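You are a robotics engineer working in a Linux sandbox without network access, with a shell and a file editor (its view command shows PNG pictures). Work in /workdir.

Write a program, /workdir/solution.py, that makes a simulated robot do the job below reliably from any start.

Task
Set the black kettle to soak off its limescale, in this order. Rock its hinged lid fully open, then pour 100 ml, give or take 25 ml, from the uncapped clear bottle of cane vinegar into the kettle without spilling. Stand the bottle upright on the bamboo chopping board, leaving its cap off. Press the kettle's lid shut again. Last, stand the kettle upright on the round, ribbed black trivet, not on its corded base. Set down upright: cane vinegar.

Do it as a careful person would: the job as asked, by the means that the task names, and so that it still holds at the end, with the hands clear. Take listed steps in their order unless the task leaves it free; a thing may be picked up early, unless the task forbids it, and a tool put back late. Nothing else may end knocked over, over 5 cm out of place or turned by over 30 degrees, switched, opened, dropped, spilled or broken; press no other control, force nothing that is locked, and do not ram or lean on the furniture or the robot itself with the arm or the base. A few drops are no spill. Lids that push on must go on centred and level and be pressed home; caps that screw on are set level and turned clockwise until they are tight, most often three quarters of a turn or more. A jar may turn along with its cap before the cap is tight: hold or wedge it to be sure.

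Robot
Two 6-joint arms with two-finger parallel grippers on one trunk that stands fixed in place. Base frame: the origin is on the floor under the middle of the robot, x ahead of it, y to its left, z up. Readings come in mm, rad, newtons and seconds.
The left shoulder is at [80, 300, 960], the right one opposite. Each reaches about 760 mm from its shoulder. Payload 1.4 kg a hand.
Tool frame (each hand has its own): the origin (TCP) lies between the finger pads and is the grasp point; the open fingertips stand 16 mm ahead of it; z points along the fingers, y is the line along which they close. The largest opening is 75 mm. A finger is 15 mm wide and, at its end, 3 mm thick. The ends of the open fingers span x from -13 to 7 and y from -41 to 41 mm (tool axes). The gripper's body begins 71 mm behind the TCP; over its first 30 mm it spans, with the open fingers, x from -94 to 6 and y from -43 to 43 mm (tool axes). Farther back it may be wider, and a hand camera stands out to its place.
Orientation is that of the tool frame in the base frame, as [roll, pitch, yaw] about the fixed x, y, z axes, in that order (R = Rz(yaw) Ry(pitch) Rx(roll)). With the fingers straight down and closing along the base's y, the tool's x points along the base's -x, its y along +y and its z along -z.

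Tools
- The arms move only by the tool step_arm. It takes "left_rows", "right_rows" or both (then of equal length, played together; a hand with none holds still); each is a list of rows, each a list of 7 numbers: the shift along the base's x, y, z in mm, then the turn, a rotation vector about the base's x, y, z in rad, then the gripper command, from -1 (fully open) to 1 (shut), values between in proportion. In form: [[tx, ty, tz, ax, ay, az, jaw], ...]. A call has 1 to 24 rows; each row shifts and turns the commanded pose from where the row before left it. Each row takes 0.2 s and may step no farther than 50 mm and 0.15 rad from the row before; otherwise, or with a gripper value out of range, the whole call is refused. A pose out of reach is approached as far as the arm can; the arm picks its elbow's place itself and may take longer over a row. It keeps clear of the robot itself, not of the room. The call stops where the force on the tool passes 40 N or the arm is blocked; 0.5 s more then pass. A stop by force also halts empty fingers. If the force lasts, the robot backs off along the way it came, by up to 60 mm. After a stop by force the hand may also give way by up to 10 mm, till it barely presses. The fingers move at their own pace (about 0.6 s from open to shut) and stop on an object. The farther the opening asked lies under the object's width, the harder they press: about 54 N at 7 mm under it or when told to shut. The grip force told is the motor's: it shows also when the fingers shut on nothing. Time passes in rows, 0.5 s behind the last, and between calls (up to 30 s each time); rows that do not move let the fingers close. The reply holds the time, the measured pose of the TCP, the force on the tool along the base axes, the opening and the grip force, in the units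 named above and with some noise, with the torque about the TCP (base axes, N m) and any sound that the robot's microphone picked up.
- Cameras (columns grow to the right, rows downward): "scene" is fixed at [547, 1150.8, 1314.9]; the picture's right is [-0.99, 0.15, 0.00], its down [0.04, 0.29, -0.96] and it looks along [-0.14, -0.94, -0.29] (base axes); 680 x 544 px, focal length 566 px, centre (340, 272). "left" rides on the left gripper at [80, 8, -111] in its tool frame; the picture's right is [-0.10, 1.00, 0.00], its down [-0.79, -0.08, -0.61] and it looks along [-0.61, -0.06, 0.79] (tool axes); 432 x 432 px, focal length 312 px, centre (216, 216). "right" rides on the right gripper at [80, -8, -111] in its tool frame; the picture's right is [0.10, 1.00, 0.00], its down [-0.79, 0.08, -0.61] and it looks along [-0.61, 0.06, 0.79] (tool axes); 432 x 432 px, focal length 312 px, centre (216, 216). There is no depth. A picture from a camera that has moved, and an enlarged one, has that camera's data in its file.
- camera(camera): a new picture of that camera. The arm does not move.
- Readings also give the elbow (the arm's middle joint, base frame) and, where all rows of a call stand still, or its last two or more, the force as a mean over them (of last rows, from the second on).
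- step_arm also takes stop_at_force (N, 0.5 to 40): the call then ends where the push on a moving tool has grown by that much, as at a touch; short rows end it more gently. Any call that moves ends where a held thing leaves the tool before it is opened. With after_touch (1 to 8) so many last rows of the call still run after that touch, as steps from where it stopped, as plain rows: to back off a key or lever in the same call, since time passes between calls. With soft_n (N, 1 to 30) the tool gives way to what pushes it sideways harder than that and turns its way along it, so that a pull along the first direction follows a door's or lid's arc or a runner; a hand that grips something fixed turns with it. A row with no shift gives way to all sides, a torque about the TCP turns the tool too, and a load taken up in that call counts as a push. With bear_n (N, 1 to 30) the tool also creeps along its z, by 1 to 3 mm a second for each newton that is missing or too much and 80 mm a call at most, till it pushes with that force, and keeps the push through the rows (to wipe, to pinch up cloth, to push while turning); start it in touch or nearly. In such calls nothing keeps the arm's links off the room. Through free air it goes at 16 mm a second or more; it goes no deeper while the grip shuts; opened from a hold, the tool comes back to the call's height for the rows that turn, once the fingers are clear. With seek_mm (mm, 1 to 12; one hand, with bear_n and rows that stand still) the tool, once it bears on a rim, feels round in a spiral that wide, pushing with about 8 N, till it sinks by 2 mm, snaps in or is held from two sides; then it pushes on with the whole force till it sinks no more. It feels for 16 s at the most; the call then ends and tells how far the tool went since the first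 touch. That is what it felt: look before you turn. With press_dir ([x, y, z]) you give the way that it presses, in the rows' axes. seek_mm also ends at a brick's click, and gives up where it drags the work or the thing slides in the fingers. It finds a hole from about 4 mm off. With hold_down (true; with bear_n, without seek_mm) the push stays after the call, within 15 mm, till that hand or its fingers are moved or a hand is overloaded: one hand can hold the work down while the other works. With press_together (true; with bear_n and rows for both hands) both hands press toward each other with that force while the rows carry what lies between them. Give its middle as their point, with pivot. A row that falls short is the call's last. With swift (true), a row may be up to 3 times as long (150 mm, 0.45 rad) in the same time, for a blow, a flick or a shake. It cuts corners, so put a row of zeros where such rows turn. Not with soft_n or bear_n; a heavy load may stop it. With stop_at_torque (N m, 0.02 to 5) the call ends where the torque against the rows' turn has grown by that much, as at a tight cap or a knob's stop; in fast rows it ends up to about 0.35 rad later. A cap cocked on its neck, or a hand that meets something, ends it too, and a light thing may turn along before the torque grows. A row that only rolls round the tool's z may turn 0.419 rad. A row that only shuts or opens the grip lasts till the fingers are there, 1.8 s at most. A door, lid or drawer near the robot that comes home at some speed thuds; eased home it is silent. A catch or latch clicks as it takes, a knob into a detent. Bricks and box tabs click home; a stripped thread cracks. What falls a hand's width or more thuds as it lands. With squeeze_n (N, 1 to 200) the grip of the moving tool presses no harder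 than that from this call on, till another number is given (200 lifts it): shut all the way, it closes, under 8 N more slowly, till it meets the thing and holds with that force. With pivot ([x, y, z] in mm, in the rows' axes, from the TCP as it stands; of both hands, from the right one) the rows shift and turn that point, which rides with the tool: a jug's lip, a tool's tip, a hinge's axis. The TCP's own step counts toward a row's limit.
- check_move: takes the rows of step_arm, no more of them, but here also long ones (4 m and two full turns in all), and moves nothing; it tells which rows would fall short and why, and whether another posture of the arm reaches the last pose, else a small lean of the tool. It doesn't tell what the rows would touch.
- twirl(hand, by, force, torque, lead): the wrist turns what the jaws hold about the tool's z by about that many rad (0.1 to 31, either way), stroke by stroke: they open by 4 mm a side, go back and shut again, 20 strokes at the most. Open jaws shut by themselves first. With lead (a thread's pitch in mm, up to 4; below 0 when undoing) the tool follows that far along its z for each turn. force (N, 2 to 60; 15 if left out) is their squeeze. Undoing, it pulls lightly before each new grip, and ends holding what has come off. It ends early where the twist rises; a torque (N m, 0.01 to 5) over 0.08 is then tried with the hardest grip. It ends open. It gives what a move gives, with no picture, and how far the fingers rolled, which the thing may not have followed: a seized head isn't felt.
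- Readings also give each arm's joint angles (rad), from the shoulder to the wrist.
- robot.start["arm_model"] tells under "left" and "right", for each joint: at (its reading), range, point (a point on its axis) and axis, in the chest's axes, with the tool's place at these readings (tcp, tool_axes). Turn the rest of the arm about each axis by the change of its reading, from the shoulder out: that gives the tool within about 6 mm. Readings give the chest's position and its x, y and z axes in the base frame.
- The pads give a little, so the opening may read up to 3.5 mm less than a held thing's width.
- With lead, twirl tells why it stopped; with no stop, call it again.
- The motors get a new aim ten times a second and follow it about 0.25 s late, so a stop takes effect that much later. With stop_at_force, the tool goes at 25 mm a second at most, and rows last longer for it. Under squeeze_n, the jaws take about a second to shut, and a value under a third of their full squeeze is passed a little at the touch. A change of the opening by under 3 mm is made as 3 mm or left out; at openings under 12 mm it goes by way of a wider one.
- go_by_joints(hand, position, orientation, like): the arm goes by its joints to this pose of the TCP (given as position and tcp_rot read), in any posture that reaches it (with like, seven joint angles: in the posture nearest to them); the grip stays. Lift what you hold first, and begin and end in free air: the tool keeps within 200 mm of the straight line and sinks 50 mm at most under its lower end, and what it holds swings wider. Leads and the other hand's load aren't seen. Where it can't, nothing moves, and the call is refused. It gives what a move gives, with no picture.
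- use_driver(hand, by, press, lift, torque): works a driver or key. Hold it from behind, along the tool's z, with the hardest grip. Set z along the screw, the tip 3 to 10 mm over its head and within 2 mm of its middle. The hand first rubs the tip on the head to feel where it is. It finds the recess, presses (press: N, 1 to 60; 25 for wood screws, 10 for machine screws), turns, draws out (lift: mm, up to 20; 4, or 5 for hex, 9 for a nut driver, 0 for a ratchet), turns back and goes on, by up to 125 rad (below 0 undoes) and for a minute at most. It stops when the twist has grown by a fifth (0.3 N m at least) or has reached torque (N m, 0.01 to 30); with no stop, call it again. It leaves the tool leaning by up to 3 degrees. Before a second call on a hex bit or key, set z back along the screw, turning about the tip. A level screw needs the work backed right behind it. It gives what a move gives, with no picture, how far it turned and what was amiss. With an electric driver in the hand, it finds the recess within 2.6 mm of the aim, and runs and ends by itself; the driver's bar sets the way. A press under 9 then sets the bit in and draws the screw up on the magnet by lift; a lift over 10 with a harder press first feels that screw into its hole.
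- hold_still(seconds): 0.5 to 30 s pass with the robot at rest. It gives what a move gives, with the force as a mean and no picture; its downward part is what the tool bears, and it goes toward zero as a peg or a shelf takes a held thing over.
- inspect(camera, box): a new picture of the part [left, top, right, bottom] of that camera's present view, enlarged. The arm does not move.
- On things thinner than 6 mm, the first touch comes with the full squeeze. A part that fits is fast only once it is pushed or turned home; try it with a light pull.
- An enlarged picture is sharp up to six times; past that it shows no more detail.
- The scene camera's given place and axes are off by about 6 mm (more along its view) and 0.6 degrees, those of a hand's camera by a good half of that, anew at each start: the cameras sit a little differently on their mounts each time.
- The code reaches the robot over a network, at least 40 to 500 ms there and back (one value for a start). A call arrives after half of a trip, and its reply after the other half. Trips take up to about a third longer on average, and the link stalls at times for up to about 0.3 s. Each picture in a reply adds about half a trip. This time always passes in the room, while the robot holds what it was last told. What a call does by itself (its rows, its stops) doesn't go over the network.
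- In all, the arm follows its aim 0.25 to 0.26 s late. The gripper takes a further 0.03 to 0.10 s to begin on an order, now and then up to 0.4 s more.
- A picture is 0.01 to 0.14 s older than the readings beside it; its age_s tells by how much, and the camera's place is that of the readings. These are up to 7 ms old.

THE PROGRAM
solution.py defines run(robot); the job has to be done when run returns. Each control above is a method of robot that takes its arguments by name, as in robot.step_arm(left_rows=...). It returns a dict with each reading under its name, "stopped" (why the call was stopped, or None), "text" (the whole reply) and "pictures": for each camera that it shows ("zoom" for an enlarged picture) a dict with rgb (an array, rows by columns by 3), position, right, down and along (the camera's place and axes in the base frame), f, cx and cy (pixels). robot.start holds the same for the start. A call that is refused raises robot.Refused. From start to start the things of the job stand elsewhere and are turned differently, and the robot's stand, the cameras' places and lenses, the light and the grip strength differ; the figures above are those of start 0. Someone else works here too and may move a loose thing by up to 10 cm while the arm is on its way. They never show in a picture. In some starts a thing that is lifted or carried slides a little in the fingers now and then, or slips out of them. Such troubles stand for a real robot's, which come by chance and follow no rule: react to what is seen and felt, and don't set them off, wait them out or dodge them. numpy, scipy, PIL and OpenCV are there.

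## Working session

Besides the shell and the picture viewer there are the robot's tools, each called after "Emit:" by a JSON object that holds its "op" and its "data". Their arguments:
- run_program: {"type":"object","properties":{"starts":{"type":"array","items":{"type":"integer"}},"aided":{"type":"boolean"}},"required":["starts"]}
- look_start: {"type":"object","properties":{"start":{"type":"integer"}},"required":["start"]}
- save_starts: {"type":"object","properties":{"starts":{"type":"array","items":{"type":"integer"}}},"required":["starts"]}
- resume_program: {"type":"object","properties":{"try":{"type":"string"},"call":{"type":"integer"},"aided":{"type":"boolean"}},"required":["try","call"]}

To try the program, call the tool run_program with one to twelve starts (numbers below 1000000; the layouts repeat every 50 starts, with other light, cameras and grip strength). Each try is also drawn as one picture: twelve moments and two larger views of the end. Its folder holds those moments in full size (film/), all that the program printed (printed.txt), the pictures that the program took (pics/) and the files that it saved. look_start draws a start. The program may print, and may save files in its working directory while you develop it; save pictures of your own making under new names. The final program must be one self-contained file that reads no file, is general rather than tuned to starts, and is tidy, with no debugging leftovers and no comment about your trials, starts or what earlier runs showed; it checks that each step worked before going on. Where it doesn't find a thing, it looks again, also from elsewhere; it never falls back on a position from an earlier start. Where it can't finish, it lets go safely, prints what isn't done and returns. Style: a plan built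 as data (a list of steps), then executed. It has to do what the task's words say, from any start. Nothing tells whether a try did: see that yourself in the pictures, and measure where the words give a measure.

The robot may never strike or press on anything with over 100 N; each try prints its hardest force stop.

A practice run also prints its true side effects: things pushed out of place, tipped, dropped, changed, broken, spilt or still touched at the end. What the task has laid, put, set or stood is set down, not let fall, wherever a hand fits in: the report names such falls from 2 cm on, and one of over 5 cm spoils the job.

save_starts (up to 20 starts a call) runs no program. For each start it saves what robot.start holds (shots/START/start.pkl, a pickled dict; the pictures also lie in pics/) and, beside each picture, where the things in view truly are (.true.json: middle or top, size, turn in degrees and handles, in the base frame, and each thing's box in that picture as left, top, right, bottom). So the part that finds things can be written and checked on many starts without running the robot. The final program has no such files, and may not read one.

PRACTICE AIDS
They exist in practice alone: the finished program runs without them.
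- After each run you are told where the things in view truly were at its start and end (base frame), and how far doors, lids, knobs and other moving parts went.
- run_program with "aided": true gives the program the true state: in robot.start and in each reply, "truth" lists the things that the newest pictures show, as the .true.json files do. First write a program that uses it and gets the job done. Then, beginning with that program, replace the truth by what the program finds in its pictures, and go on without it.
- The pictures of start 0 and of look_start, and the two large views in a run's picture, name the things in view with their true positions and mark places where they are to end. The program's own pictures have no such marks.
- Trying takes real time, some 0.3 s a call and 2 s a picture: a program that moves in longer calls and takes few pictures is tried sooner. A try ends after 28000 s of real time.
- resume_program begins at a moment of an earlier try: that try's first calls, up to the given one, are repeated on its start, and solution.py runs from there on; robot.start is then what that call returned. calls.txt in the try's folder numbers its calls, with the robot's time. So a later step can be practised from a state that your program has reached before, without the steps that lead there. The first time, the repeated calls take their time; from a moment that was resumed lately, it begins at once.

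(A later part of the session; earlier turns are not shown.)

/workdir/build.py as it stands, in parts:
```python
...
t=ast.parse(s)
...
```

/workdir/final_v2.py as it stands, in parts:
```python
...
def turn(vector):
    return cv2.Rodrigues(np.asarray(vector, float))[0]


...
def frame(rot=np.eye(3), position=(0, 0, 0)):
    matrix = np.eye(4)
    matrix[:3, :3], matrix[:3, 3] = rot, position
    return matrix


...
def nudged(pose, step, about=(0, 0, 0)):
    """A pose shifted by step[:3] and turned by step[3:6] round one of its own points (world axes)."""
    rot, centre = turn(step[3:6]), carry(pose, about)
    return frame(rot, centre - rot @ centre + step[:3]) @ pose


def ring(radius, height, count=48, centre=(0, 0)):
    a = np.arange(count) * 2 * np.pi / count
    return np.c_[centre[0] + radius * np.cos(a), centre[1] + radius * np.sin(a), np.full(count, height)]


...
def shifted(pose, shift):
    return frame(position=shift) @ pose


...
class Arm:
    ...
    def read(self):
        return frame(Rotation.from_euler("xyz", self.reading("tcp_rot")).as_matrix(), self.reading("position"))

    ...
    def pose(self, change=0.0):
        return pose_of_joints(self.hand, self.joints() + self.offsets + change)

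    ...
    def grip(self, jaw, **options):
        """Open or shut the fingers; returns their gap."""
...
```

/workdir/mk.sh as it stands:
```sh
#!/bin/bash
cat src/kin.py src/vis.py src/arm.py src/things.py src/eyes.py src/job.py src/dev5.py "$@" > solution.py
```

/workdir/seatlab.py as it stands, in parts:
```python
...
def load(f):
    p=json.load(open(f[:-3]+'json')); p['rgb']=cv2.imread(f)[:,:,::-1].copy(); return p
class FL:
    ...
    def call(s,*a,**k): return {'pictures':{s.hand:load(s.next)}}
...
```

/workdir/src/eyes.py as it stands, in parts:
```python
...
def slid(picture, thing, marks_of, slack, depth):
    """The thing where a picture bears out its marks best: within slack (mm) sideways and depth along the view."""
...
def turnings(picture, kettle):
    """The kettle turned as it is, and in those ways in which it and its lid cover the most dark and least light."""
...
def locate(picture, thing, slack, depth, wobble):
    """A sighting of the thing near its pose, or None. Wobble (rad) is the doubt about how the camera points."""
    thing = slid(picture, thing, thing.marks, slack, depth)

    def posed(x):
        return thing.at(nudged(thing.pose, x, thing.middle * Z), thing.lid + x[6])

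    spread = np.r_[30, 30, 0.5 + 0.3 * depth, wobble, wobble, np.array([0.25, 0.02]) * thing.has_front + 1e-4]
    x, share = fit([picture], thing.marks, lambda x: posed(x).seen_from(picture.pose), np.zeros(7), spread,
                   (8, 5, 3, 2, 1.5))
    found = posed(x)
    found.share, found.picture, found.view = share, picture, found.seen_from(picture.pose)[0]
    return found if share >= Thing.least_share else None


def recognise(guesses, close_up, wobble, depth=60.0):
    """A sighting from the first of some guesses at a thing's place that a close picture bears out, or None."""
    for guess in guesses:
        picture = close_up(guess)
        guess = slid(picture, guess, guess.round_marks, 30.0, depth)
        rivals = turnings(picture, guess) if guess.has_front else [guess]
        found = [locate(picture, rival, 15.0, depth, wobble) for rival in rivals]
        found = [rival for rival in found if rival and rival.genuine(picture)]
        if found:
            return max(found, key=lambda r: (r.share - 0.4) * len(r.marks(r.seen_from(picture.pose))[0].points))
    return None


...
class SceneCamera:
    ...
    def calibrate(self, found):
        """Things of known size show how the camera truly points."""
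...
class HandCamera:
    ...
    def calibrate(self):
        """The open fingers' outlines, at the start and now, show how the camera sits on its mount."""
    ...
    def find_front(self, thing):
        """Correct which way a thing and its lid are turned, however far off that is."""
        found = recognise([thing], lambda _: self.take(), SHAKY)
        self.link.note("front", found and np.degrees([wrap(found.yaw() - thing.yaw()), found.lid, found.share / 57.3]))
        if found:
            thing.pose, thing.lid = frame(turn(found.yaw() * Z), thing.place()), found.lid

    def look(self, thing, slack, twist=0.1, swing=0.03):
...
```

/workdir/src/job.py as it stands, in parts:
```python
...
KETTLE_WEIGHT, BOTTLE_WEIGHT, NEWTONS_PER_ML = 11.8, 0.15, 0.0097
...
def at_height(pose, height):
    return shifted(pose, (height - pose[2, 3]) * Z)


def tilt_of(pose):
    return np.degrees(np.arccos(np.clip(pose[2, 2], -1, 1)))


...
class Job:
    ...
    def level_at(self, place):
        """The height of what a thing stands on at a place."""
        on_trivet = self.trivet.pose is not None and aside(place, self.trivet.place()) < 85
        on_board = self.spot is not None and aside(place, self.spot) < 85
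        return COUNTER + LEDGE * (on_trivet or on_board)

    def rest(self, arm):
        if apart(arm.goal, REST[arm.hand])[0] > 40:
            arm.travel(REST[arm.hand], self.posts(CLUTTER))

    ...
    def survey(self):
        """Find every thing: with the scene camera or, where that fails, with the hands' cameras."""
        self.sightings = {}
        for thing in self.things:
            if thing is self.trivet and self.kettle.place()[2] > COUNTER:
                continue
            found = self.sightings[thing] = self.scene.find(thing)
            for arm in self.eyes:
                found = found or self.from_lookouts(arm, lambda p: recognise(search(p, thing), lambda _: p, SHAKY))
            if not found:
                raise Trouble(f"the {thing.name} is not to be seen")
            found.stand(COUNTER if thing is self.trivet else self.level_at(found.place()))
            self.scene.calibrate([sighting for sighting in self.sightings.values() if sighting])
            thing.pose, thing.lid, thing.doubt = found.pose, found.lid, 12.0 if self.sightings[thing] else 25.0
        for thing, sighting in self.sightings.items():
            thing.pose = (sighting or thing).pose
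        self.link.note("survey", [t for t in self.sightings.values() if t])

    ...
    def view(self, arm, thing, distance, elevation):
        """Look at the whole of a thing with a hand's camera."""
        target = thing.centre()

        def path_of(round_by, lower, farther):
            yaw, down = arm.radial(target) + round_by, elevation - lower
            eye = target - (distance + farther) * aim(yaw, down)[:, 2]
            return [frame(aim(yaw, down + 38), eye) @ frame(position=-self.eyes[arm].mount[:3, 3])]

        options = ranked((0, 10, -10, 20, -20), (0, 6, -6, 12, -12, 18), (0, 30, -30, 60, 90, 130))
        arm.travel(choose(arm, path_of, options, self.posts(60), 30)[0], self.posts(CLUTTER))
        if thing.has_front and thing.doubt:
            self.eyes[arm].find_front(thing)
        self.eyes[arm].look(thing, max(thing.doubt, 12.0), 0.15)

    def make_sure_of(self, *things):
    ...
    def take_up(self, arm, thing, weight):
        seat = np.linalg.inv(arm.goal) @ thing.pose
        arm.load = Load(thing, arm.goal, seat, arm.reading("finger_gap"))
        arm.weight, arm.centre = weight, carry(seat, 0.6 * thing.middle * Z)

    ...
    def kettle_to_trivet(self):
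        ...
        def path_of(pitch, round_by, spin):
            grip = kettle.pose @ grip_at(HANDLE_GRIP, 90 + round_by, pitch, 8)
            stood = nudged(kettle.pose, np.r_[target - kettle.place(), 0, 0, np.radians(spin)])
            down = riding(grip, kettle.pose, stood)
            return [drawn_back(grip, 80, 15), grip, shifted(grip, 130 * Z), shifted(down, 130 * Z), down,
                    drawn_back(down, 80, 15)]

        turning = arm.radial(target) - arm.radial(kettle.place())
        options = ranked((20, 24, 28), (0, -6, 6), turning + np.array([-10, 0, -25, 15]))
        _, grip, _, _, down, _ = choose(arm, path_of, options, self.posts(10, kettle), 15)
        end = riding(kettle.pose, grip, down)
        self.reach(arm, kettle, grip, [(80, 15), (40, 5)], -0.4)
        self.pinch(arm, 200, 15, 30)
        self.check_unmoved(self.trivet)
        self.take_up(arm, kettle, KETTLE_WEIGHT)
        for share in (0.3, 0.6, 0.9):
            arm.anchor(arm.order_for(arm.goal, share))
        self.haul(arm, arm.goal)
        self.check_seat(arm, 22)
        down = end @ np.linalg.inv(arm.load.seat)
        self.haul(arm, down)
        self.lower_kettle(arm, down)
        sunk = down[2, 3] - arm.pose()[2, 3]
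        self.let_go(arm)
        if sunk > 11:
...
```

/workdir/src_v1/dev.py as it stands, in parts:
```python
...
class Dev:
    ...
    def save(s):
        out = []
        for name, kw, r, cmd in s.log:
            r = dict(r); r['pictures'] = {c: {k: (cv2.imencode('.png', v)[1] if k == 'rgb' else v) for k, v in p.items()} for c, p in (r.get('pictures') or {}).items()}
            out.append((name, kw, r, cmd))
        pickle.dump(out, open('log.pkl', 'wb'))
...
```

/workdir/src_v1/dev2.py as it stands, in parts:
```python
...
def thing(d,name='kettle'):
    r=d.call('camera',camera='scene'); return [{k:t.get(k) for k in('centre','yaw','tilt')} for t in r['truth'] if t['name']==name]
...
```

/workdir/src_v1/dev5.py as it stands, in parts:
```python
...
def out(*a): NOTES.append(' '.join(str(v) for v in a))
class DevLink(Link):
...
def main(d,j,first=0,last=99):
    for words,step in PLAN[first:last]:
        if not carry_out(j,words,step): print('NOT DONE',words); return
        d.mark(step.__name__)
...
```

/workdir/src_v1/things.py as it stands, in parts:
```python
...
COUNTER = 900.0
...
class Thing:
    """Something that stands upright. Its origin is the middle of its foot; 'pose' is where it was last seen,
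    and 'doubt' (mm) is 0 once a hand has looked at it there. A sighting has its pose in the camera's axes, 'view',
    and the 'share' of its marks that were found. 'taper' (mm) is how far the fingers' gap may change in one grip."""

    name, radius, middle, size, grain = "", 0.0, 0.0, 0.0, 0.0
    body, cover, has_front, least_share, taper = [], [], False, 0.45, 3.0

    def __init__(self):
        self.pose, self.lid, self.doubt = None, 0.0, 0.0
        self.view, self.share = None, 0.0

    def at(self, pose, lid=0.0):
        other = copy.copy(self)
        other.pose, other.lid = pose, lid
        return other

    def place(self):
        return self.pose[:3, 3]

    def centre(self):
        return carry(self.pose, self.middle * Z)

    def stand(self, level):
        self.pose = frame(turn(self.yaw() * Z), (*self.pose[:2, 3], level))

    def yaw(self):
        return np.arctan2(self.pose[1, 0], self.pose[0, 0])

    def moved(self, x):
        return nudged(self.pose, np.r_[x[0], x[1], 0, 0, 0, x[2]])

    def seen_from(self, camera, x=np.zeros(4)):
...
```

```bash
cd /workdir/runs/050_start344; ls; cat printed.txt; ls pics | tail -60; sed -n '840,900p' calls.txt | cut -c1-220
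```

```text
calls.txt
film
film.png
pics
printed.txt
solution.py
Trouble with 'pour 100 ml of vinegar into the kettle': the bottle has slid in the fingers
Poured 96 ml by weight
Trouble with 'stand the kettle on the trivet': the kettle has slipped from its grip
Trouble with 'stand the kettle on the trivet': the kettle is not where it was last seen
Trouble with 'stand the kettle on the trivet': the kettle is not where it was last seen
Trouble with 'stand the kettle on the trivet': the kettle is not where it was last seen
Trouble with 'stand the kettle on the trivet': the kettle is not where it was last seen
Trouble with 'stand the kettle on the trivet': the kettle is not where it was last seen
Trouble with 'stand the kettle on the trivet': the kettle is not where it was last seen
Trouble with 'stand the kettle on the trivet': the kettle is not where it was last seen
Trouble with 'stand the kettle on the trivet': the kettle is not where it was last seen
Trouble with 'stand the kettle on the trivet': the kettle is not to be seen
Not done: stand the kettle on the trivet; see that all stands where it should
959_zoom.json
959_zoom.png
960_zoom.json
960_zoom.png
961_zoom.json
961_zoom.png
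963_right.json
963_right.png
965_right.json
965_right.png
966_right.json
966_right.png
969_zoom.json
969_zoom.png
970_zoom.json
970_zoom.png
971_zoom.json
971_zoom.png
972_zoom.json
972_zoom.png
973_zoom.json
973_zoom.png
974_zoom.json
974_zoom.png
975_zoom.json
975_zoom.png
977_right.json
977_right.png
979_zoom.json
979_zoom.png
980_zoom.json
980_zoom.png
981_zoom.json
981_zoom.png
982_zoom.json
982_zoom.png
983_zoom.json
983_zoom.png
985_right.json
985_right.png
987_right.json
987_right.png
988_right.json
988_right.png
990_zoom.json
990_zoom.png
991_zoom.json
991_zoom.png
992_zoom.json
992_zoom.png
993_zoom.json
993_zoom.png
994_zoom.json
994_zoom.png
995_zoom.json
995_zoom.png
996_zoom.json
996_zoom.png
998_right.json
998_right.png
840 1098.5 s go_by_joints
841 1099.6 s go_by_joints
842 1100.8 s go_by_joints
843 1109.5 s step_arm
844 1111.0 s step_arm
845 1113.3 s step_arm
846 1119.0 s step_arm
847 1119.5 s inspect
848 1120.8 s inspect
849 1121.5 s inspect
850 1122.8 s inspect
851 1124.1 s inspect
852 1125.4 s inspect
853 1126.8 s inspect
854 1129.7 s step_arm
855 1130.1 s camera
856 1132.9 s step_arm
857 1133.3 s inspect
858 1134.0 s inspect
859 1134.7 s inspect
860 1135.4 s inspect
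861 1136.1 s inspect
862 1139.2 s step_arm
863 1139.6 s camera
864 1143.1 s step_arm
865 1143.5 s camera
866 1144.6 s camera
867 1149.3 s step_arm
868 1149.7 s inspect
869 1150.9 s inspect
870 1151.6 s inspect
871 1152.8 s inspect
872 1154.0 s inspect
873 1155.2 s inspect
874 1156.4 s inspect
875 1158.9 s step_arm
876 1159.3 s camera
877 1162.7 s step_arm
878 1163.1 s inspect
879 1163.8 s inspect
880 1164.5 s inspect
881 1165.2 s inspect
882 1165.9 s inspect
883 1169.0 s step_arm
884 1169.4 s camera
885 1173.2 s step_arm
886 1173.6 s camera
887 1174.6 s camera
888 1179.5 s step_arm
889 1179.9 s inspect
890 1181.1 s inspect
891 1181.8 s inspect
892 1183.0 s inspect
893 1184.4 s inspect
894 1185.8 s inspect
895 1187.2 s inspect
896 1190.1 s step_arm
897 1190.5 s camera
898 1193.6 s step_arm
899 1194.0 s inspect
900 1194.7 s inspect
```

```bash
cd /workdir/runs/050_start344; sed -n '805,850p' calls.txt | cut -c1-220; ls pics | awk -F_ '$1>790 && $1<870' | grep png | tr '\n' ' '; ls film; cd /workdir; cat mont.py; cat build.py
```

```text
805 1045.6 s camera
806 1047.5 s step_arm
807 1048.6 s step_arm
808 1049.7 s step_arm
809 1050.8 s step_arm
810 1054.1 s step_arm
811 1059.2 s step_arm
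812 1061.2 s step_arm
813 1062.7 s step_arm
814 1064.4 s step_arm
815 1066.8 s step_arm
816 1067.2 s camera
817 1072.1 s step_arm
818 1072.5 s camera
819 1074.5 s step_arm
820 1075.7 s step_arm
821 1076.1 s camera
822 1078.4 s step_arm
823 1079.5 s step_arm
824 1080.6 s step_arm
825 1082.2 s step_arm
826 1082.6 s inspect
827 1084.0 s go_by_joints
828 1085.2 s go_by_joints
829 1086.3 s go_by_joints
830 1087.5 s go_by_joints
831 1088.6 s go_by_joints
832 1089.8 s go_by_joints
833 1090.9 s go_by_joints
834 1091.3 s camera
835 1092.7 s go_by_joints
836 1093.9 s go_by_joints
837 1095.0 s go_by_joints
838 1096.2 s go_by_joints
839 1097.3 s go_by_joints
840 1098.5 s go_by_joints
841 1099.6 s go_by_joints
842 1100.8 s go_by_joints
843 1109.5 s step_arm
844 1111.0 s step_arm
845 1113.3 s step_arm
846 1119.0 s step_arm
847 1119.5 s inspect
848 1120.8 s inspect
849 1121.5 s inspect
850 1122.8 s inspect
797_right.png 822_right.png 825_scene.png 827_left.png 829_left.png 832_left.png 842_left.png 852_left.png 856_right.png 858_right.png 861_right.png 00_0s.png
01_49s.png
02_96s.png
03_165s.png
04_232s.png
05_356s.png
06_487s.png
07_704s.png
08_822s.png
09_980s.png
10_1149s.png
11_1408s.png
import sys,numpy as np,cv2
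# mont.py out cols size gamma files...
out,cols,size,g=sys.argv[1],int(sys.argv[2]),int(sys.argv[3]),float(sys.argv[4]); ims=[]
for f in sys.argv[5:]:
    im=cv2.imread(f); s=size/im.shape[0]; im=cv2.resize(im,None,fx=s,fy=s,interpolation=cv2.INTER_AREA if s<1 else cv2.INTER_CUBIC)
    im=(255*(im/255.)**g).astype(np.uint8); cv2.putText(im,f.split('/')[-1][:-4],(3,14),0,0.5,(0,255,255),1); ims.append(im)
W=max(i.shape[1] for i in ims); H=max(i.shape[0] for i in ims)
ims=[np.pad(i,((0,H-i.shape[0]),(0,W-i.shape[1]),(0,0))) for i in ims]
while len(ims)%cols: ims.append(ims[0]*0)
cv2.imwrite(out,np.vstack([np.hstack(ims[i:i+cols]) for i in range(0,len(ims),cols)]))
import re,ast,builtins
head='''"""Descale a kettle: open its lid, pour 100 ml of vinegar in, stand the bottle on the chopping board, shut the lid
and stand the kettle on the trivet.

The things are found by fitting their outlines to the pictures: first anywhere on the counter with the scene camera,
then closely with a hand's camera, which also shows how far the soft arm's readings are off. The dose is measured by
weighing the bottle in the hand before and after each go. PLAN, at the end, lists the steps.
Lengths are in mm; poses are 4 x 4 matrices in the robot's base frame.
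"""

'''
s=head+''.join(open(f'src/{n}.py').read() for n in 'kin vis arm things eyes job'.split())
s=re.sub(r'(?m)^ *(self|job)\.link\.note\(.*\n','',s)
assert s.count('found.share, found.picture, found.view = share, picture, ')==1
s=s.replace('found.share, found.picture, found.view = share, picture, ','found.share, found.view = share, ')
assert 'note' not in s
open('solution.py','w').write(s)
for i,l in enumerate(s.split('\n'),1):
    if len(l)>120 or l!=l.rstrip(): print('long',i,len(l),l.strip()[:70])
t=ast.parse(s)
loads={n.id for n in ast.walk(t) if isinstance(n,ast.Name) and isinstance(n.ctx,ast.Load)}|{n.attr for n in ast.walk(t) if isinstance(n,ast.Attribute) and isinstance(n.ctx,ast.Load)}
for n in ast.walk(t):
    if isinstance(n,(ast.FunctionDef,ast.ClassDef)) and n.name not in loads and n.name not in('run','__init__'): print('unused def',n.name)
    if isinstance(n,ast.Name) and isinstance(n.ctx,ast.Store) and n.id not in loads and n.id!='_': print('unused name',n.id)
    if isinstance(n,ast.Attribute) and isinstance(n.ctx,ast.Store) and n.attr not in loads: print('unused attr',n.attr)
    if isinstance(n,ast.FunctionDef):
        l={m.id for m in ast.walk(n) if isinstance(m,ast.Name) and isinstance(m.ctx,ast.Load)}
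        for v in {m.id for m in ast.walk(n) if isinstance(m,ast.Name) and isinstance(m.ctx,ast.Store)}|{a.arg for a in n.args.args}:
            if v not in l and v not in('_','self'): print('unused local',n.name,v)
print(len(s.split('\n')),'lines')
```

View /workdir/runs/050_start344/film.png

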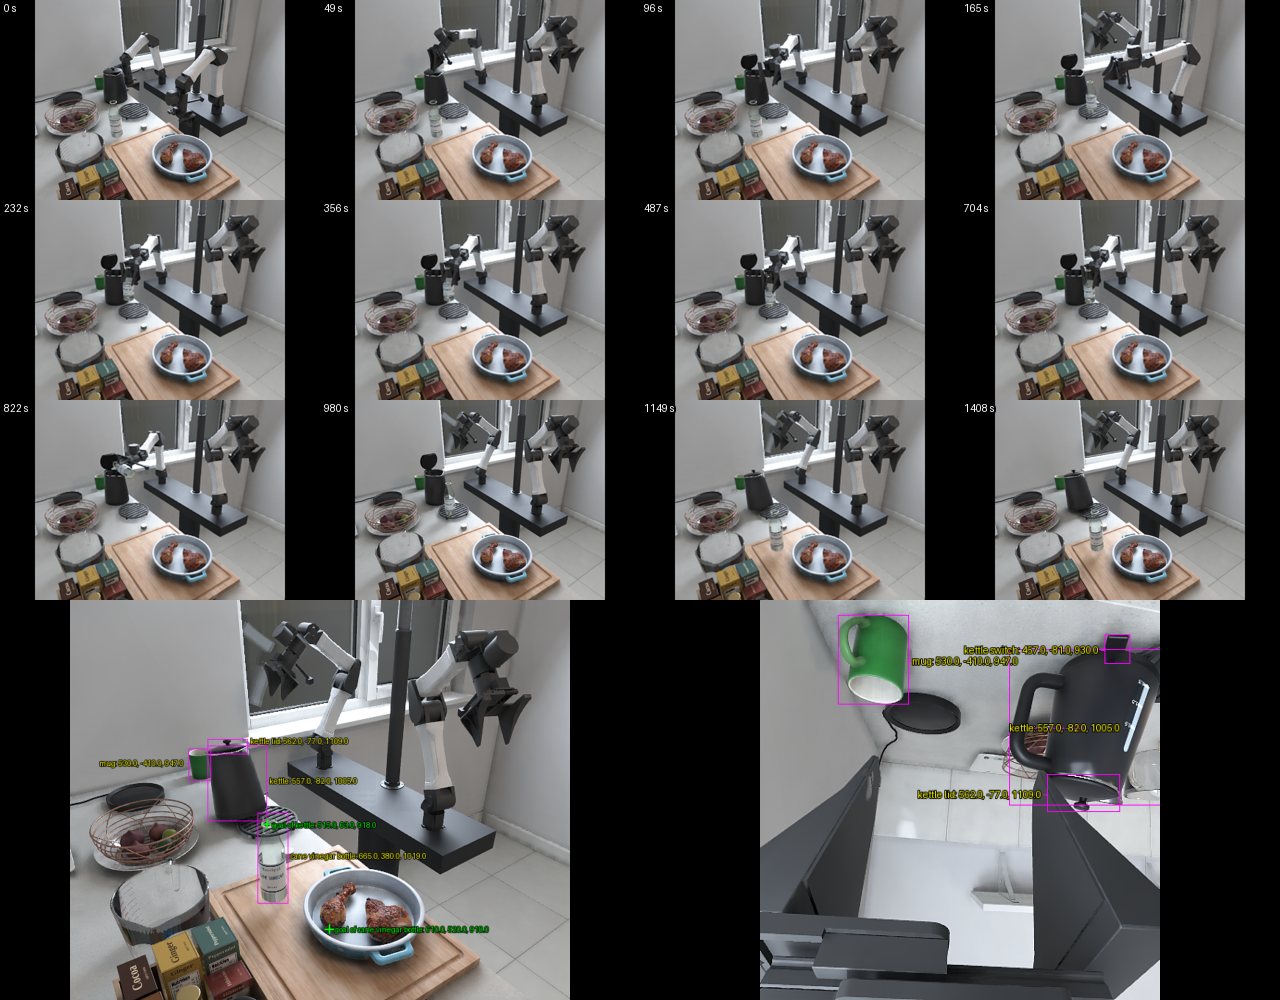

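```bash
cd /workdir; cat > solution.py <<'EOF'
def run(robot):
    s=robot.start
    print({k:v for k,v in s.items() if k.startswith('right') or k in('t','stopped')}); print(s['text'])
    r=robot.camera(camera='right'); print([ (t['name'],t.get('centre'),t.get('tilt'),t.get('yaw')) for t in r.get('truth',[]) if 'kettle' in t['name'] or 'triv' in t['name']])
    r=robot.inspect(camera='scene',box=[120,60,340,280]); print([ (t['name'],t.get('centre'),t.get('tilt'),t.get('yaw')) for t in r.get('truth',[]) if 'kettle' in t['name'] or 'triv' in t['name']])
    r=robot.hold_still(seconds=2); print(r['text'])
EOF
grep -h "TROUBLE" runs/*/notes.txt | grep -i "kettle has" | head -20; grep -l "kettle has sl" runs/*/printed.txt
```

```text
TROUBLE 404 ['kettle_to_trivet', 'haul'] the kettle has not come down where it should
TROUBLE 190 ['kettle_to_trivet', 'haul'] the kettle has not come down where it should
TROUBLE 18 ['kettle_to_trivet', 'haul', 'check_held', 'check_held'] the kettle has slipped from its grip
TROUBLE 62 ['kettle_to_trivet', 'haul', 'check_held', 'check_held'] the kettle has slipped from its grip
runs/042_start3/printed.txt
runs/050_start344/printed.txt
```

Emit:
{"op": "resume_program", "data": {"try": "050_start344", "call": 842, "aided": true}}

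```text
start 344: the program ran to its end; ended at 1105 s after 3 calls; force stops 0; side effects: kettle is still touched; kettle does not stay where it was left; picture: runs/051_start344/film.png
truly, at the start (base frame, mm): kettle lid middle [532.0, -166.0, 1099.0], turned to -0.0 degrees (shut 0.0, open 82.0); cane vinegar bottle middle [690.0, 214.0, 1001.0], turned 146.0 degrees; kettle middle [529.0, -194.0, 998.0], turned -95.0 degrees; chopping board top [610.0, 520.0, 918.0], turned -90.0 degrees; trivet top [515.0, 63.0, 918.0], turned -170.0 degrees; bottle cap middle [550.0, 240.0, 909.0], turned -90.0 degrees; mug middle [530.0, -410.0, 947.0], turned -150.0 degrees; trivet middle [515.0, 63.0, 909.0], turned -170.0 degrees; spotted baking dish middle [550.0, 550.0, 939.0], turned -105.0 degrees; browned chicken drumstick middle [580.0, 514.0, 947.0], turned -90.0 degrees; browned chicken thigh middle [534.0, 590.0, 946.0], turned -90.0 degrees; bamboo chopping board middle [615.0, 519.0, 914.0], turned -92.0 degrees; crockery cupboard door middle [455.0, 337.0, 510.0], turned to 0.0 degrees (shut 0.0, open 94.0)
truly, at the end (base frame, mm): kettle lid middle [583.0, -45.0, 1144.0], turned to -0.0 degrees (shut 0.0, open 82.0); cane vinegar bottle middle [665.0, 380.0, 1019.0], turned 147.0 degrees; kettle middle [557.0, -68.0, 1045.0], turned -96.0 degrees; chopping board top [610.0, 520.0, 918.0], turned -90.0 degrees; trivet top [515.0, 63.0, 918.0], turned -170.0 degrees; kettle switch middle [445.0, -79.0, 992.0], turned to 0.0 degrees (shut 0.0, open 14.0); trivet middle [515.0, 63.0, 909.0], turned -170.0 degrees; mug middle [530.0, -410.0, 947.0], turned -150.0 degrees; red onion middle [804.0, -30.0, 934.0], turned -92.0 degrees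; lime middle [787.0, 17.0, 930.0], turned -92.0 degrees; kettle base middle [799.0, -337.0, 911.0], turned 180.0 degrees; copper wire basket middle [843.0, 6.0, 950.0], turned -90.0 degrees; lime middle [809.0, 55.0, 929.0], turned -92.0 degrees; white deep plate middle [843.0, 6.0, 918.0], turned -90.0 degrees; red onion middle [876.0, -26.0, 936.0], turned -90.0 degrees; red onion middle [876.0, 39.0, 933.0], turned -90.0 degrees
truly, parts that move: kettle lid turns from 0 (shut) to 82 (open) degrees: -0 at the start, -0 to 82 on the way, -0 at the end; crockery cupboard door turns from 0 (shut) to 94 (open) degrees: 0 at the start, 0 to 0 on the way, 0 at the end; kettle switch turns from 0 (shut) to 14 (open) degrees: -0 at the start, -0 to -0 on the way, 0 at the end
{'stopped': None, 't': 1100.8, 'right_position': [547.1, -151.4, 1114.5], 'right_tcp_rot': [2.48, 1.44, 2.644], 'right_force': [-1.7, 1.2, -11.9], 'right_torque': [-0.59, -0.21, -0.25], 'right_finger_gap': 39.1, 'right_grip_force': 2.9, 'right_joint angles': [0.346, 0.028, 0.0, 1.946, -0.298, 1.747, 0.099], 'right_elbow': [85.8, -291.1, 1224.1]}
t: 1100.8
left_position: [126.0, 481.3, 1202.0]
left_tcp_rot: [-3.112, 0.761, -1.873]
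left_force: [1.3, 0.9, -0.4]
left_torque: [0.04, -0.01, 0.05]
left_finger_gap: 74.9
left_grip_force: 0.1
left_joint angles: [-1.23, -0.421, 0.0, 1.283, 1.518, 1.569, 0.028]
left_elbow: [30.9, 216.9, 1201.1]
right_position: [547.1, -151.4, 1114.5]
right_tcp_rot: [2.48, 1.44, 2.644]
right_force: [-1.7, 1.2, -11.9]
right_torque: [-0.59, -0.21, -0.25]
right_finger_gap: 39.1
right_grip_force: 2.9
right_joint angles: [0.346, 0.028, 0.0, 1.946, -0.298, 1.747, 0.099]
right_elbow: [85.8, -291.1, 1224.1]
chest position: [0.2, 0.0, 960.1]
chest axes: [[1.0, 0.0, -0.0002], [0.0, 1.0, 0.0], [0.0002, 0.0, 1.0]]
[('kettle lid', [580.0, -45.0, 1149.0], None, None), ('kettle', [553.0, -66.0, 1050.0], 15, -93.0), ('trivet', None, None, -170.0), ('trivet', [515.0, 63.0, 909.0], 0, -170.0), ('kettle base', [799.0, -337.0, 911.0], 0, 180.0)]
[('kettle lid', [583.0, -45.0, 1145.0], None, None), ('kettle', [558.0, -67.0, 1046.0], 13, -96.0), ('trivet', None, None, -170.0), ('kettle switch', [445.0, -79.0, 993.0], None, None), ('trivet', [515.0, 63.0, 909.0], 0, -170.0), ('kettle base', [799.0, -337.0, 911.0], 0, 180.0)]
t: 1104.9
left_position: [126.1, 481.2, 1202.0]
left_tcp_rot: [-3.112, 0.761, -1.873]
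left_force: [1.0, 0.0, 0.8]
left_mean force: [0.33, 0.32, 0.18]
left_torque: [0.03, -0.01, 0.02]
left_finger_gap: 74.9
left_grip_force: 0.2
left_joint angles: [-1.229, -0.421, 0.0, 1.283, 1.518, 1.569, 0.028]
left_elbow: [30.9, 216.9, 1201.1]
right_position: [544.8, -153.9, 1105.0]
right_tcp_rot: [2.866, 1.417, 3.032]
right_force: [0.7, -0.8, -9.9]
right_mean force: [-0.27, 0.08, -8.47]
right_torque: [-0.92, -0.3, -0.05]
right_finger_gap: 22.1
right_grip_force: 51.8
right_joint angles: [0.344, 0.028, 0.0, 1.941, -0.248, 1.745, 0.068]
right_elbow: [85.8, -291.1, 1224.1]
chest position: [0.2, 0.1, 960.1]
chest axes: [[1.0, 0.0, -0.0002], [0.0, 1.0, 0.0], [0.0002, 0.0, 1.0]]
```

```bash
cd /workdir; ls runs | tail -3; ls runs/051_start344 runs/051_start344/pics; python3 mont.py v.png 2 520 0.7 runs/051_start344/pics/*_right.png runs/051_start344/pics/*_zoom.png
```

```text
050_start310
050_start344
051_start344
runs/051_start344:
calls.txt
film
film.png
pics
printed.txt
solution.py

runs/051_start344/pics:
901_right.json
901_right.png
902_zoom.json
902_zoom.png
```

View /workdir/v.png

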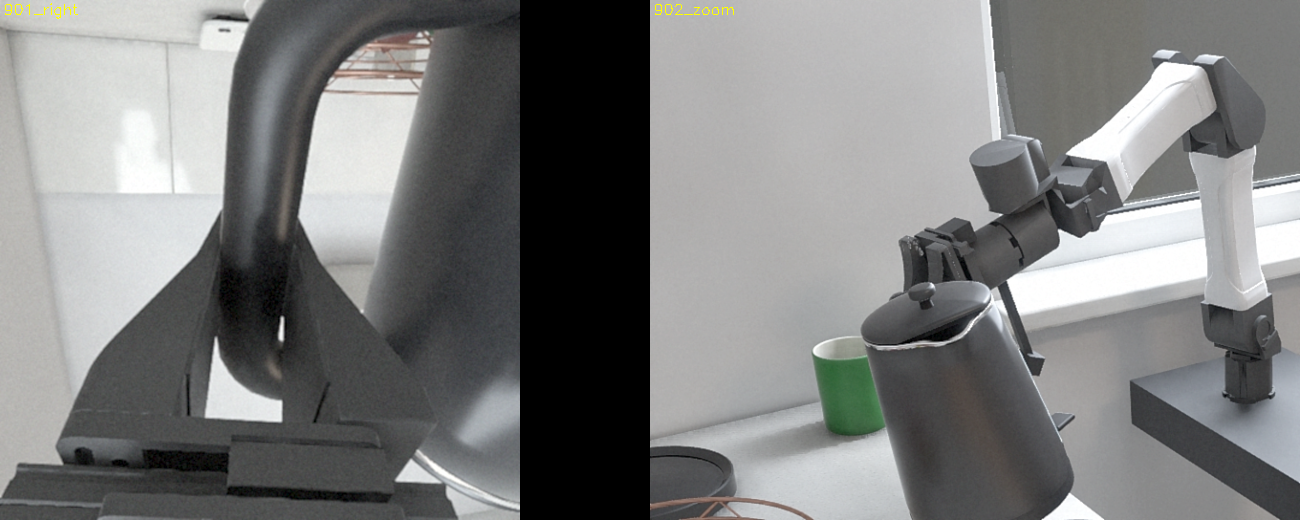

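```bash
cd /workdir; cp final_v2.py solution.py; cp -r src src_v2b; python3 - <<'EOF'
def sub(f,a,b):
    s=open(f).read(); assert s.count(a)==1,(f,a,s.count(a)); open(f,'w').write(s.replace(a,b))
T,E,J='src/things.py','src/eyes.py','src/job.py'
sub(T,'''    and the 'share' of its marks that were found. 'taper' (mm) is how far the fingers' gap may change in one grip."""
''','''    and the 'share' of its marks that were found. 'taper' (mm) is how far the fingers' gap may change in one grip,
    and 'sway' (rad) how far it may lean after it has been let down on an edge."""
''')
sub(T,'''        self.pose, self.lid, self.doubt = None, 0.0, 0.0
''','''        self.pose, self.lid, self.doubt, self.sway = None, 0.0, 0.0, 0.0
''')
sub(T,'''        return nudged(self.pose, np.r_[x[0], x[1], 0, 0, 0, x[2]])
''','''        return shifted(self.pose @ frame(turn(x[2] * Z)), (x[0], x[1], 0))

    def stances(self):
        """The thing as it is and, if it may lean, upright and leaning in several ways."""
        upright = frame(turn(self.yaw() * Z), self.place())
        leans = [0 * Z, *ring(self.sway, 0, 6)] if self.sway else []
        return [self] + [self.at(nudged(upright, np.r_[0, 0, 0, lean], self.middle * Z), self.lid) for lean in leans]
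''')
sub(E,'''    spread = np.r_[30, 30, 0.5 + 0.3 * depth, wobble, wobble, np.array([0.25, 0.02]) * thing.has_front + 1e-4]
''','''    lean = max(wobble, thing.sway / 2)
    spread = np.r_[30, 30, 0.5 + 0.3 * depth, lean, lean, np.array([0.25, 0.02]) * thing.has_front + 1e-4]
''')
sub(E,'''        guess = slid(picture, guess, guess.round_marks, 30.0, depth)
        rivals = turnings(picture, guess) if guess.has_front else [guess]
''','''        rivals = [slid(picture, stance, stance.round_marks, 30.0, depth) for stance in guess.stances()]
        if guess.has_front:
            rivals = [turned for rival in rivals for turned in turnings(picture, rival)]
''')
sub(E,'''        """Correct which way a thing and its lid are turned, however far off that is."""''','''        """Correct how a thing and its lid are turned, however far off that is."""''')
sub(E,'''found.lid, found.share / 57.3]))''','''found.lid, found.share / 57.3, *found.pose[:2, 2]]))''')
sub(E,'''            thing.pose, thing.lid = frame(turn(found.yaw() * Z), thing.place()), found.lid
''','''            centre, rot = thing.centre(), found.pose[:3, :3]
            foot = centre - thing.middle * rot[:, 2] if thing.sway else thing.place()
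            thing.pose, thing.lid = frame(rot, foot), found.lid
''')
sub(J,'''    def rest(self, arm):
''','''    def ground(self, thing):
        """Put a sighted thing down on what is under it: upright or, if it leans, with its foot's rim on the counter."""
        if thing.sway and tilt_of(thing.pose) > 4.5:
            thing.pose = at_height(thing.pose, COUNTER + thing.radius * np.hypot(*thing.pose[:2, 2]))
        else:
            thing.stand(COUNTER if thing is self.trivet else self.level_at(thing.place()))

    def rest(self, arm):
''')
sub(J,'''            if thing is self.trivet and self.kettle.place()[2] > COUNTER:
''','''            if thing is self.trivet and self.level_at(self.kettle.place()) > COUNTER:
''')
sub(J,'''            found.stand(COUNTER if thing is self.trivet else self.level_at(found.place()))
''','''            self.ground(found)
''')
sub(J,'''            self.eyes[arm].find_front(thing)
''','''            self.eyes[arm].find_front(thing)
            self.ground(thing)
''')
sub(J,'''            stood = nudged(kettle.pose, np.r_[target - kettle.place(), 0, 0, np.radians(spin)])
''','''            stood = frame(turn((kettle.yaw() + np.radians(spin)) * Z), target)
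''')
sub(J,'''        self.take_up(arm, kettle, KETTLE_WEIGHT)
''','''        self.take_up(arm, kettle, KETTLE_WEIGHT)
        kettle.sway = 0.17
''')
EOF
grep -n "thing is self.trivet" src/job.py
```

```text
86:            thing.stand(COUNTER if thing is self.trivet else self.level_at(thing.place()))
114:            if thing is self.trivet and self.level_at(self.kettle.place()) > COUNTER:
161:                self.view(self.right, thing, 335, 30 if thing is self.trivet else 25)
```

```bash
cd /workdir; sed -i 's/thing.stand(COUNTER if thing is self.trivet else self.level_at(thing.place()))/thing.stand(COUNTER if isinstance(thing, Trivet) else self.level_at(thing.place()))/' src/job.py
cat > cmd.py <<'EOF'
def run(robot):
    np.set_printoptions(precision=2, suppress=True, linewidth=220)
    d = DevLink(robot)
    d.start={'pictures':{c:robot.camera(camera=c)['pictures'][c] for c in ('scene','left','right')}}
    j=d.job=Job(d)
    try:
        j.eyes[j.right].calibrate()
        j.kettle.sway=0.17; j.spot=np.array([665.,380,918]); j.trivet.pose=frame(position=(515,63,900))
        j.kettle.pose=frame(turn(Z*np.radians(-95)),(550,-40,900)); j.bottle.pose=frame(position=j.spot)
        j.survey(); j.view(j.right,j.bottle,335,25) if False else None
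        main(d,j,9,11)
    except Exception: traceback.print_exc(file=__import__('sys').stdout)
    finally: d.save()
EOF
./mk.sh cmd.py
```

```text
(no output)
```

Emit:
{"op": "resume_program", "data": {"try": "050_start344", "call": 846, "aided": true}}

```text
start 344: the program ran to its end; ended at 1214 s after 55 calls; force stops 0; side effects: none; picture: runs/052_start344/film.png
truly, at the start (base frame, mm): kettle lid middle [532.0, -166.0, 1099.0], turned to -0.0 degrees (shut 0.0, open 82.0); cane vinegar bottle middle [690.0, 214.0, 1001.0], turned 146.0 degrees; kettle middle [529.0, -194.0, 998.0], turned -95.0 degrees; chopping board top [610.0, 520.0, 918.0], turned -90.0 degrees; trivet top [515.0, 63.0, 918.0], turned -170.0 degrees; bottle cap middle [550.0, 240.0, 909.0], turned -90.0 degrees; mug middle [530.0, -410.0, 947.0], turned -150.0 degrees; trivet middle [515.0, 63.0, 909.0], turned -170.0 degrees; spotted baking dish middle [550.0, 550.0, 939.0], turned -105.0 degrees; browned chicken drumstick middle [580.0, 514.0, 947.0], turned -90.0 degrees; browned chicken thigh middle [534.0, 590.0, 946.0], turned -90.0 degrees; bamboo chopping board middle [615.0, 519.0, 914.0], turned -92.0 degrees; crockery cupboard door middle [455.0, 337.0, 510.0], turned to 0.0 degrees (shut 0.0, open 94.0)
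truly, at the end (base frame, mm): kettle lid middle [526.0, 46.0, 1117.0], turned to -0.0 degrees (shut 0.0, open 82.0); cane vinegar bottle middle [665.0, 380.0, 1019.0], turned 147.0 degrees; kettle middle [524.0, 18.0, 1016.0], turned -93.0 degrees; chopping board top [610.0, 520.0, 918.0], turned -90.0 degrees; mug middle [530.0, -410.0, 947.0], turned -150.0 degrees; kettle switch middle [426.0, 0.0, 940.0], turned to 0.0 degrees (shut 0.0, open 14.0)
truly, parts that move: kettle lid turns from 0 (shut) to 82 (open) degrees: -0 at the start, -0 to -0 on the way, -0 at the end; crockery cupboard door turns from 0 (shut) to 94 (open) degrees: 0 at the start, 0 to 0 on the way, 0 at the end; kettle switch turns from 0 (shut) to 14 (open) degrees: -0 at the start, -0 to -0 on the way, 0 at the end
```

```bash
cd /workdir; cat runs/052_start344/notes.txt | cut -c1-200; ls runs/052_start344/*.jpg; python3 mont.py v.png 4 330 1 $(ls runs/052_start344/o*kettle.jpg | head -8)
```

```text
  slow 3 inspect 0 8 s real 0.0 sim
  slow 5 inspect 0 10 s real 0.0 sim
   survey 9 kettle 0.55 [548. -34. 910.] err [-11.  20.] tilt 13 yaw -18 lid -0/-0.0
   survey 9 bottle 0.82 [657. 375. 918.] err [-8. -5.] tilt 0
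   survey 9 trivet 0.58 [507.  57. 900.] 
   look 11 trivet share 0.73 x [-0.1  3.2  1.   1.3 -0.4  0.4  0.5  1.7 -0.   0. ] err [-3. 14.] tilt 0
   front 13 [ 17.38   0.61   0.76   1.28 -13.58]
   look 14 kettle share 0.71 x [ 0.4 -0.2 -0.3 -0.3  0.3 -0.4 -0.4 -1.7  0.1  0. ] err [-2. 39.] tilt 13 yaw -0 lid 1/-0.0
  slow 15 step_arm 24 8 s real 1154.5 sim
   look 17 kettle share 0.98 x [-0.4  1.5  2.   1.6  0.8  1.3 -0.1  0.1 -0.3  0. ] err [-3. 40.] tilt 13 yaw -1 lid 1/-0.0
   look 20 kettle share 0.99 x [ 0.3 -0.4 -0.4 -0.3  0.3  0.1  0.3 -0.5  0.2  0. ] err [-2. 38.] tilt 13 yaw -1 lid 1/-0.0
   pinch 24 t 1166.7 p [ 557. -163.  981.] off [-0.7 -2.2 -2.5] [-1.7  0.4  0.2] lag 5 gap 21.6 ofs [ 0.1  6.8 -7.   9.3  0.7  1.9]
   unmoved 25 trivet ('0.68', array([0., 0., 0.]))
   hauled 29 [ 567. -158. 1002.] [10.  3.  3.] 21.6 ([567.0, -82.0, 1024.0], 19)
   hauled 30 [ 563. -159. 1011.] [ 5.  2. -4.] 21.6 ([563.0, -83.0, 1029.0], 18)
   hauled 31 [ 562. -160. 1016.] [4. 1. 1.] 21.6 ([562.0, -84.0, 1034.0], 17)
   seat 32 share 0.86 [1.5 0.1 2.2] [-0.2  2.7  0.4]
   hauled 33 [ 560. -161. 1026.] [ 2. -0. -0.] 21.6 ([559.0, -84.0, 1043.0], 17)
   hauled 34 [ 559. -161. 1039.] [ 1. -0.  1.] 21.6 ([558.0, -85.0, 1055.0], 17)
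   hauled 35 [ 557. -161. 1049.] [ 0. -0. -1.] 21.6 ([557.0, -85.0, 1064.0], 16)
   hauled 36 [ 554. -148. 1051.] [ 1. -1.  1.] 21.6 ([554.0, -74.0, 1065.0], 15)
   hauled 37 [ 548. -133. 1053.] [-1. -1.  3.] 21.6 ([549.0, -60.0, 1064.0], 13)
   hauled 38 [ 543. -119. 1059.] [-2. -0.  9.] 21.6 ([545.0, -46.0, 1068.0], 12)
   hauled 39 [ 539. -105. 1059.] [-2. -1. 10.] 21.6 ([540.0, -33.0, 1068.0], 10)
   hauled 40 [ 536.  -90. 1053.] [-1.  0.  4.] 21.6 ([538.0, -19.0, 1058.0], 8)
   hauled 41 [ 531.  -75. 1050.] [-1.  1.  1.] 21.6 ([534.0, -4.0, 1053.0], 6)
   hauled 42 [ 529.  -63. 1052.] [ 1. -1.  3.] 21.6 ([533.0, 8.0, 1053.0], 5)
   hauled 43 [ 525.  -47. 1050.] [1. 0. 1.] 21.6 ([529.0, 23.0, 1049.0], 3)
  slow 44 step_arm 4 17 s real 7.9 sim
   down 44 t 1195.5 p [ 522.  -55. 1011.] off [-2.  -7.3 -7.9] [-2.5 -0.3  0. ] lag 14 gap 21.6 ofs [ 0.1  6.8 -7.   9.3  0.7  1.9]
      err [ 3. 19.] tilt 0 yaw -2 lid 0/-0.0 foot 905
   look 48 kettle share 1.00 x [-0.3 -0.1 -0.5 -0.1 -0.9 -0.6 -1.2  0.9  0.4  0. ] err [-6. 27.] tilt 0 yaw -0 lid 1/-0.0
  slow 49 step_arm 23 8 s real 1206.1 sim
MARK 49 t 1206.1 kettle_to_trivet
   look 51 kettle share 0.72 x [ 0.7 -0.5 -0.5 -0.5 -0.9 -1.   0.3 -0.7 -0.1 -0.8] err [-2. 19.] tilt 0 yaw -1 lid -1/-0.0
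MARK 52 t 1213.4 check_result
runs/052_start344/o009_bottle.jpg
runs/052_start344/o009_kettle.jpg
runs/052_start344/o009_trivet.jpg
runs/052_start344/o011_trivet.jpg
runs/052_start344/o014_kettle.jpg
runs/052_start344/o017_kettle.jpg
runs/052_start344/o020_kettle.jpg
runs/052_start344/o025_trivet.jpg
runs/052_start344/o032_kettle.jpg
runs/052_start344/o048_kettle.jpg
runs/052_start344/o051_kettle.jpg
```

View /workdir/v.png

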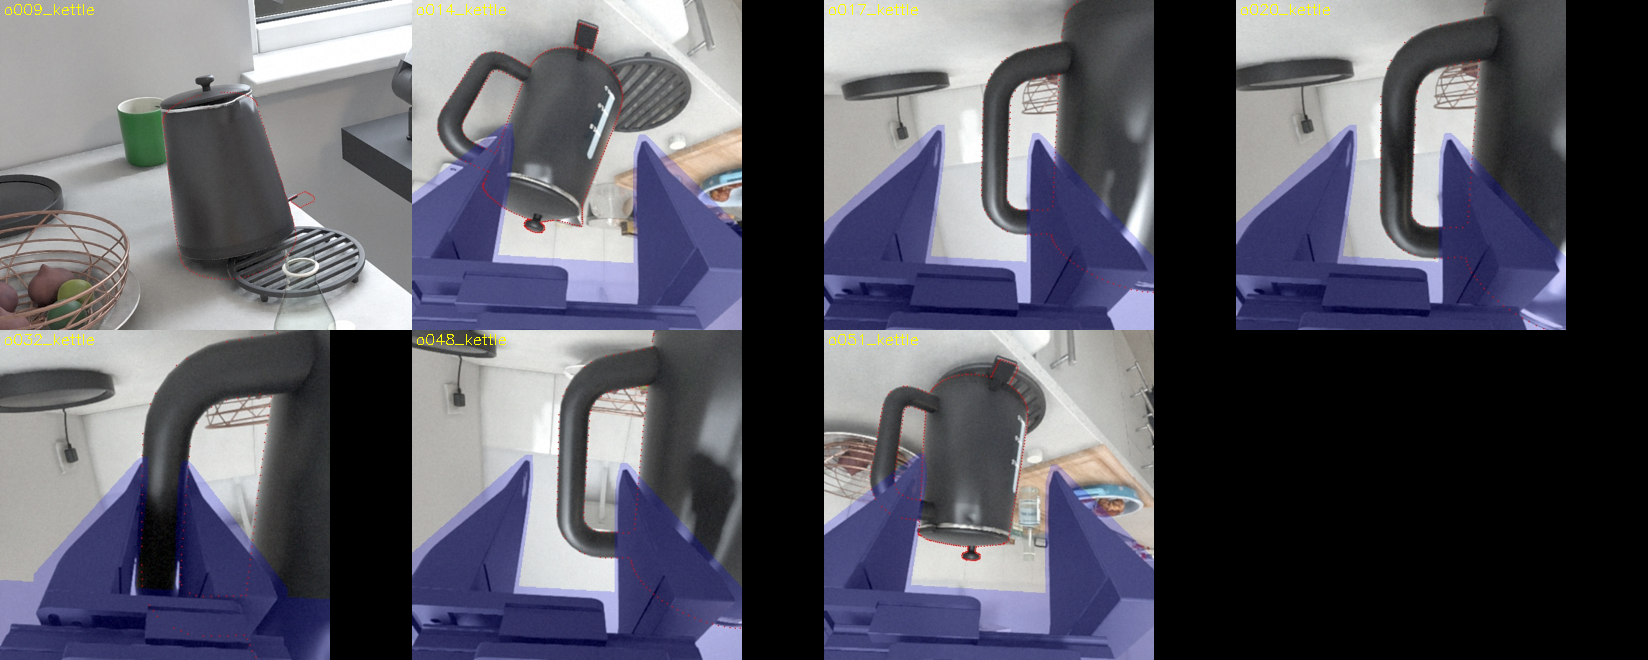

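```bash
cd /workdir; cat > multi.py <<'EOF'
import pickle,sys,re
# multi.py MARKTAG run:k ... -> cmd.py with states keyed by time
tag=sys.argv[1]; S={}
for a in sys.argv[2:]:
    run,k=a.split(':'); L=pickle.load(open(f'/workdir/runs/{run}/log.pkl','rb'))
    n=[int(l.split()[1]) for l in open(f'/workdir/runs/{run}/notes.txt') if l.startswith('MARK') and l.split()[-1]==tag][0]
    S[L[n][2]['t']]=(L[n][3]['state'],int(k)); print(run,n,L[n][2]['t'],file=sys.stderr)
print('STATES=',repr(S))
print('''
_run=run; _note=DevLink.note
def run(robot):
    global STATE,K
    STATE,K=STATES[min(STATES,key=lambda t:abs(t-robot.start['t']))]
    _run(robot)
''')
EOF
python3 multi.py shut_lid 049_start24:7 049_start33:10 049_start22:13 043_start21:15 043_start25:2 043_start27:12 > cmd.py
cat >> cmd.py <<'EOF'
STEPS=(9,11); COUNT=[0]
def note(s,tag,*a):
    if tag=='hauled':
        COUNT[0]+=1
        if COUNT[0]==K:
            s.call('step_arm',right_rows=[[0.]*6+[-0.04]]); out('EMULATED SLIP')
    _note(s,tag,*a)
DevLink.note=note
EOF
./mk.sh cmd.py
```

```text
Traceback (most recent call last):
  File "/workdir/multi.py", line 7, in <module>
    S[L[n][2]['t']]=(L[n][3]['state'],int(k)); print(run,n,L[n][2]['t'],file=sys.stderr)
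      ~~~~~~~^^^^^
KeyError: 't'
```

```bash
cd /workdir; grep -H "MARK.*shut_lid" runs/049_start*/notes.txt runs/043_start2*/notes.txt; grep -A1 -B3 "MARK.*shut_lid" runs/049_start24/notes.txt | cut -c1-150; python3 - <<'EOF'
import pickle
L=pickle.load(open('/workdir/runs/049_start24/log.pkl','rb'))
for i,l in enumerate(L):
    if 'state' in l[3]: print(i,l[0],l[2].get('t'))
EOF
```

```text
runs/049_start22/notes.txt:MARK 702 t 730.0 shut_lid
runs/049_start24/notes.txt:MARK 781 t 768.6 shut_lid
runs/049_start33/notes.txt:MARK 681 t 784.4 shut_lid
runs/049_start44/notes.txt:MARK 680 t 833.5 shut_lid
runs/043_start20/notes.txt:MARK 235 t 396.0 shut_lid
runs/043_start21/notes.txt:MARK 249 t 475.1 shut_lid
runs/043_start22/notes.txt:MARK 267 t 446.2 shut_lid
runs/043_start23/notes.txt:MARK 241 t 423.6 shut_lid
runs/043_start24/notes.txt:MARK 321 t 499.3 shut_lid
runs/043_start25/notes.txt:MARK 278 t 444.8 shut_lid
runs/043_start26/notes.txt:MARK 263 t 466.0 shut_lid
runs/043_start27/notes.txt:MARK 243 t 390.7 shut_lid
runs/043_start28/notes.txt:MARK 294 t 611.4 shut_lid
runs/043_start29/notes.txt:MARK 272 t 457.9 shut_lid
   pinch 775 t 757.3 p [ 592. -349. 1176.] off [ 1.6 -0.3  0.4] [-0.2 -0.2 -0.7] lag 3 gap 22.9 ofs [ 0.6 -1.3  1.  -0.7 -0.2 -1.7]
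  heard 776 ['heard: click']
   look 781 kettle share 0.75 x [ 0.3  0.3 -0.1  0.3 -0.1 -0.6  0.1 -0.4  0.4 -0.1] err [-2.  3.] tilt 0 yaw 3 lid -1/-0.0
MARK 781 t 768.6 shut_lid
   look 784 kettle share 0.97 x [-0.5 -0.3 -0.6 -0.2  0.6  1.3  0.5  0.9 -1.2  0. ] err [1. 9.] tilt 0 yaw 1 lid -1/-0.0
7 step_arm 14.2
13 inspect None
61 camera None
74 camera None
87 step_arm 126.4
151 step_arm 198.8
703 step_arm 676.0
765 step_arm 741.3
781 camera None
822 step_arm 817.8
826 inspect None
```

```bash
cd /workdir; python3 - <<'EOF'
s=open('multi.py').read()
s=s.replace("S[L[n][2]['t']]=(L[n][3]['state'],int(k)); print(run,n,L[n][2]['t'],file=sys.stderr)","t=[l[2]['t'] for l in L[:n+1] if 't' in l[2]][-1]; m=max(i for i in range(n+1) if 't' in L[i][2]); S[t]=(L[n][3]['state'],int(k)); print(run,m,t,file=sys.stderr)")
open('multi.py','w').write(s)
EOF
python3 multi.py shut_lid 049_start24:7 049_start33:10 049_start22:13 043_start21:15 043_start25:2 043_start27:12 > cmd.py
cat >> cmd.py <<'EOF'
STEPS=(9,11); COUNT=[0]
def note(s,tag,*a):
    if tag=='hauled':
        COUNT[0]+=1
        if COUNT[0]==K:
            s.call('step_arm',right_rows=[[0.]*6+[-0.04]]); out('EMULATED SLIP')
    _note(s,tag,*a)
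DevLink.note=note
EOF
./mk.sh cmd.py
```

```text
049_start24 780 768.6
049_start33 680 784.4
049_start22 701 730.0
043_start21 248 475.1
043_start25 277 444.8
043_start27 242 390.7
```

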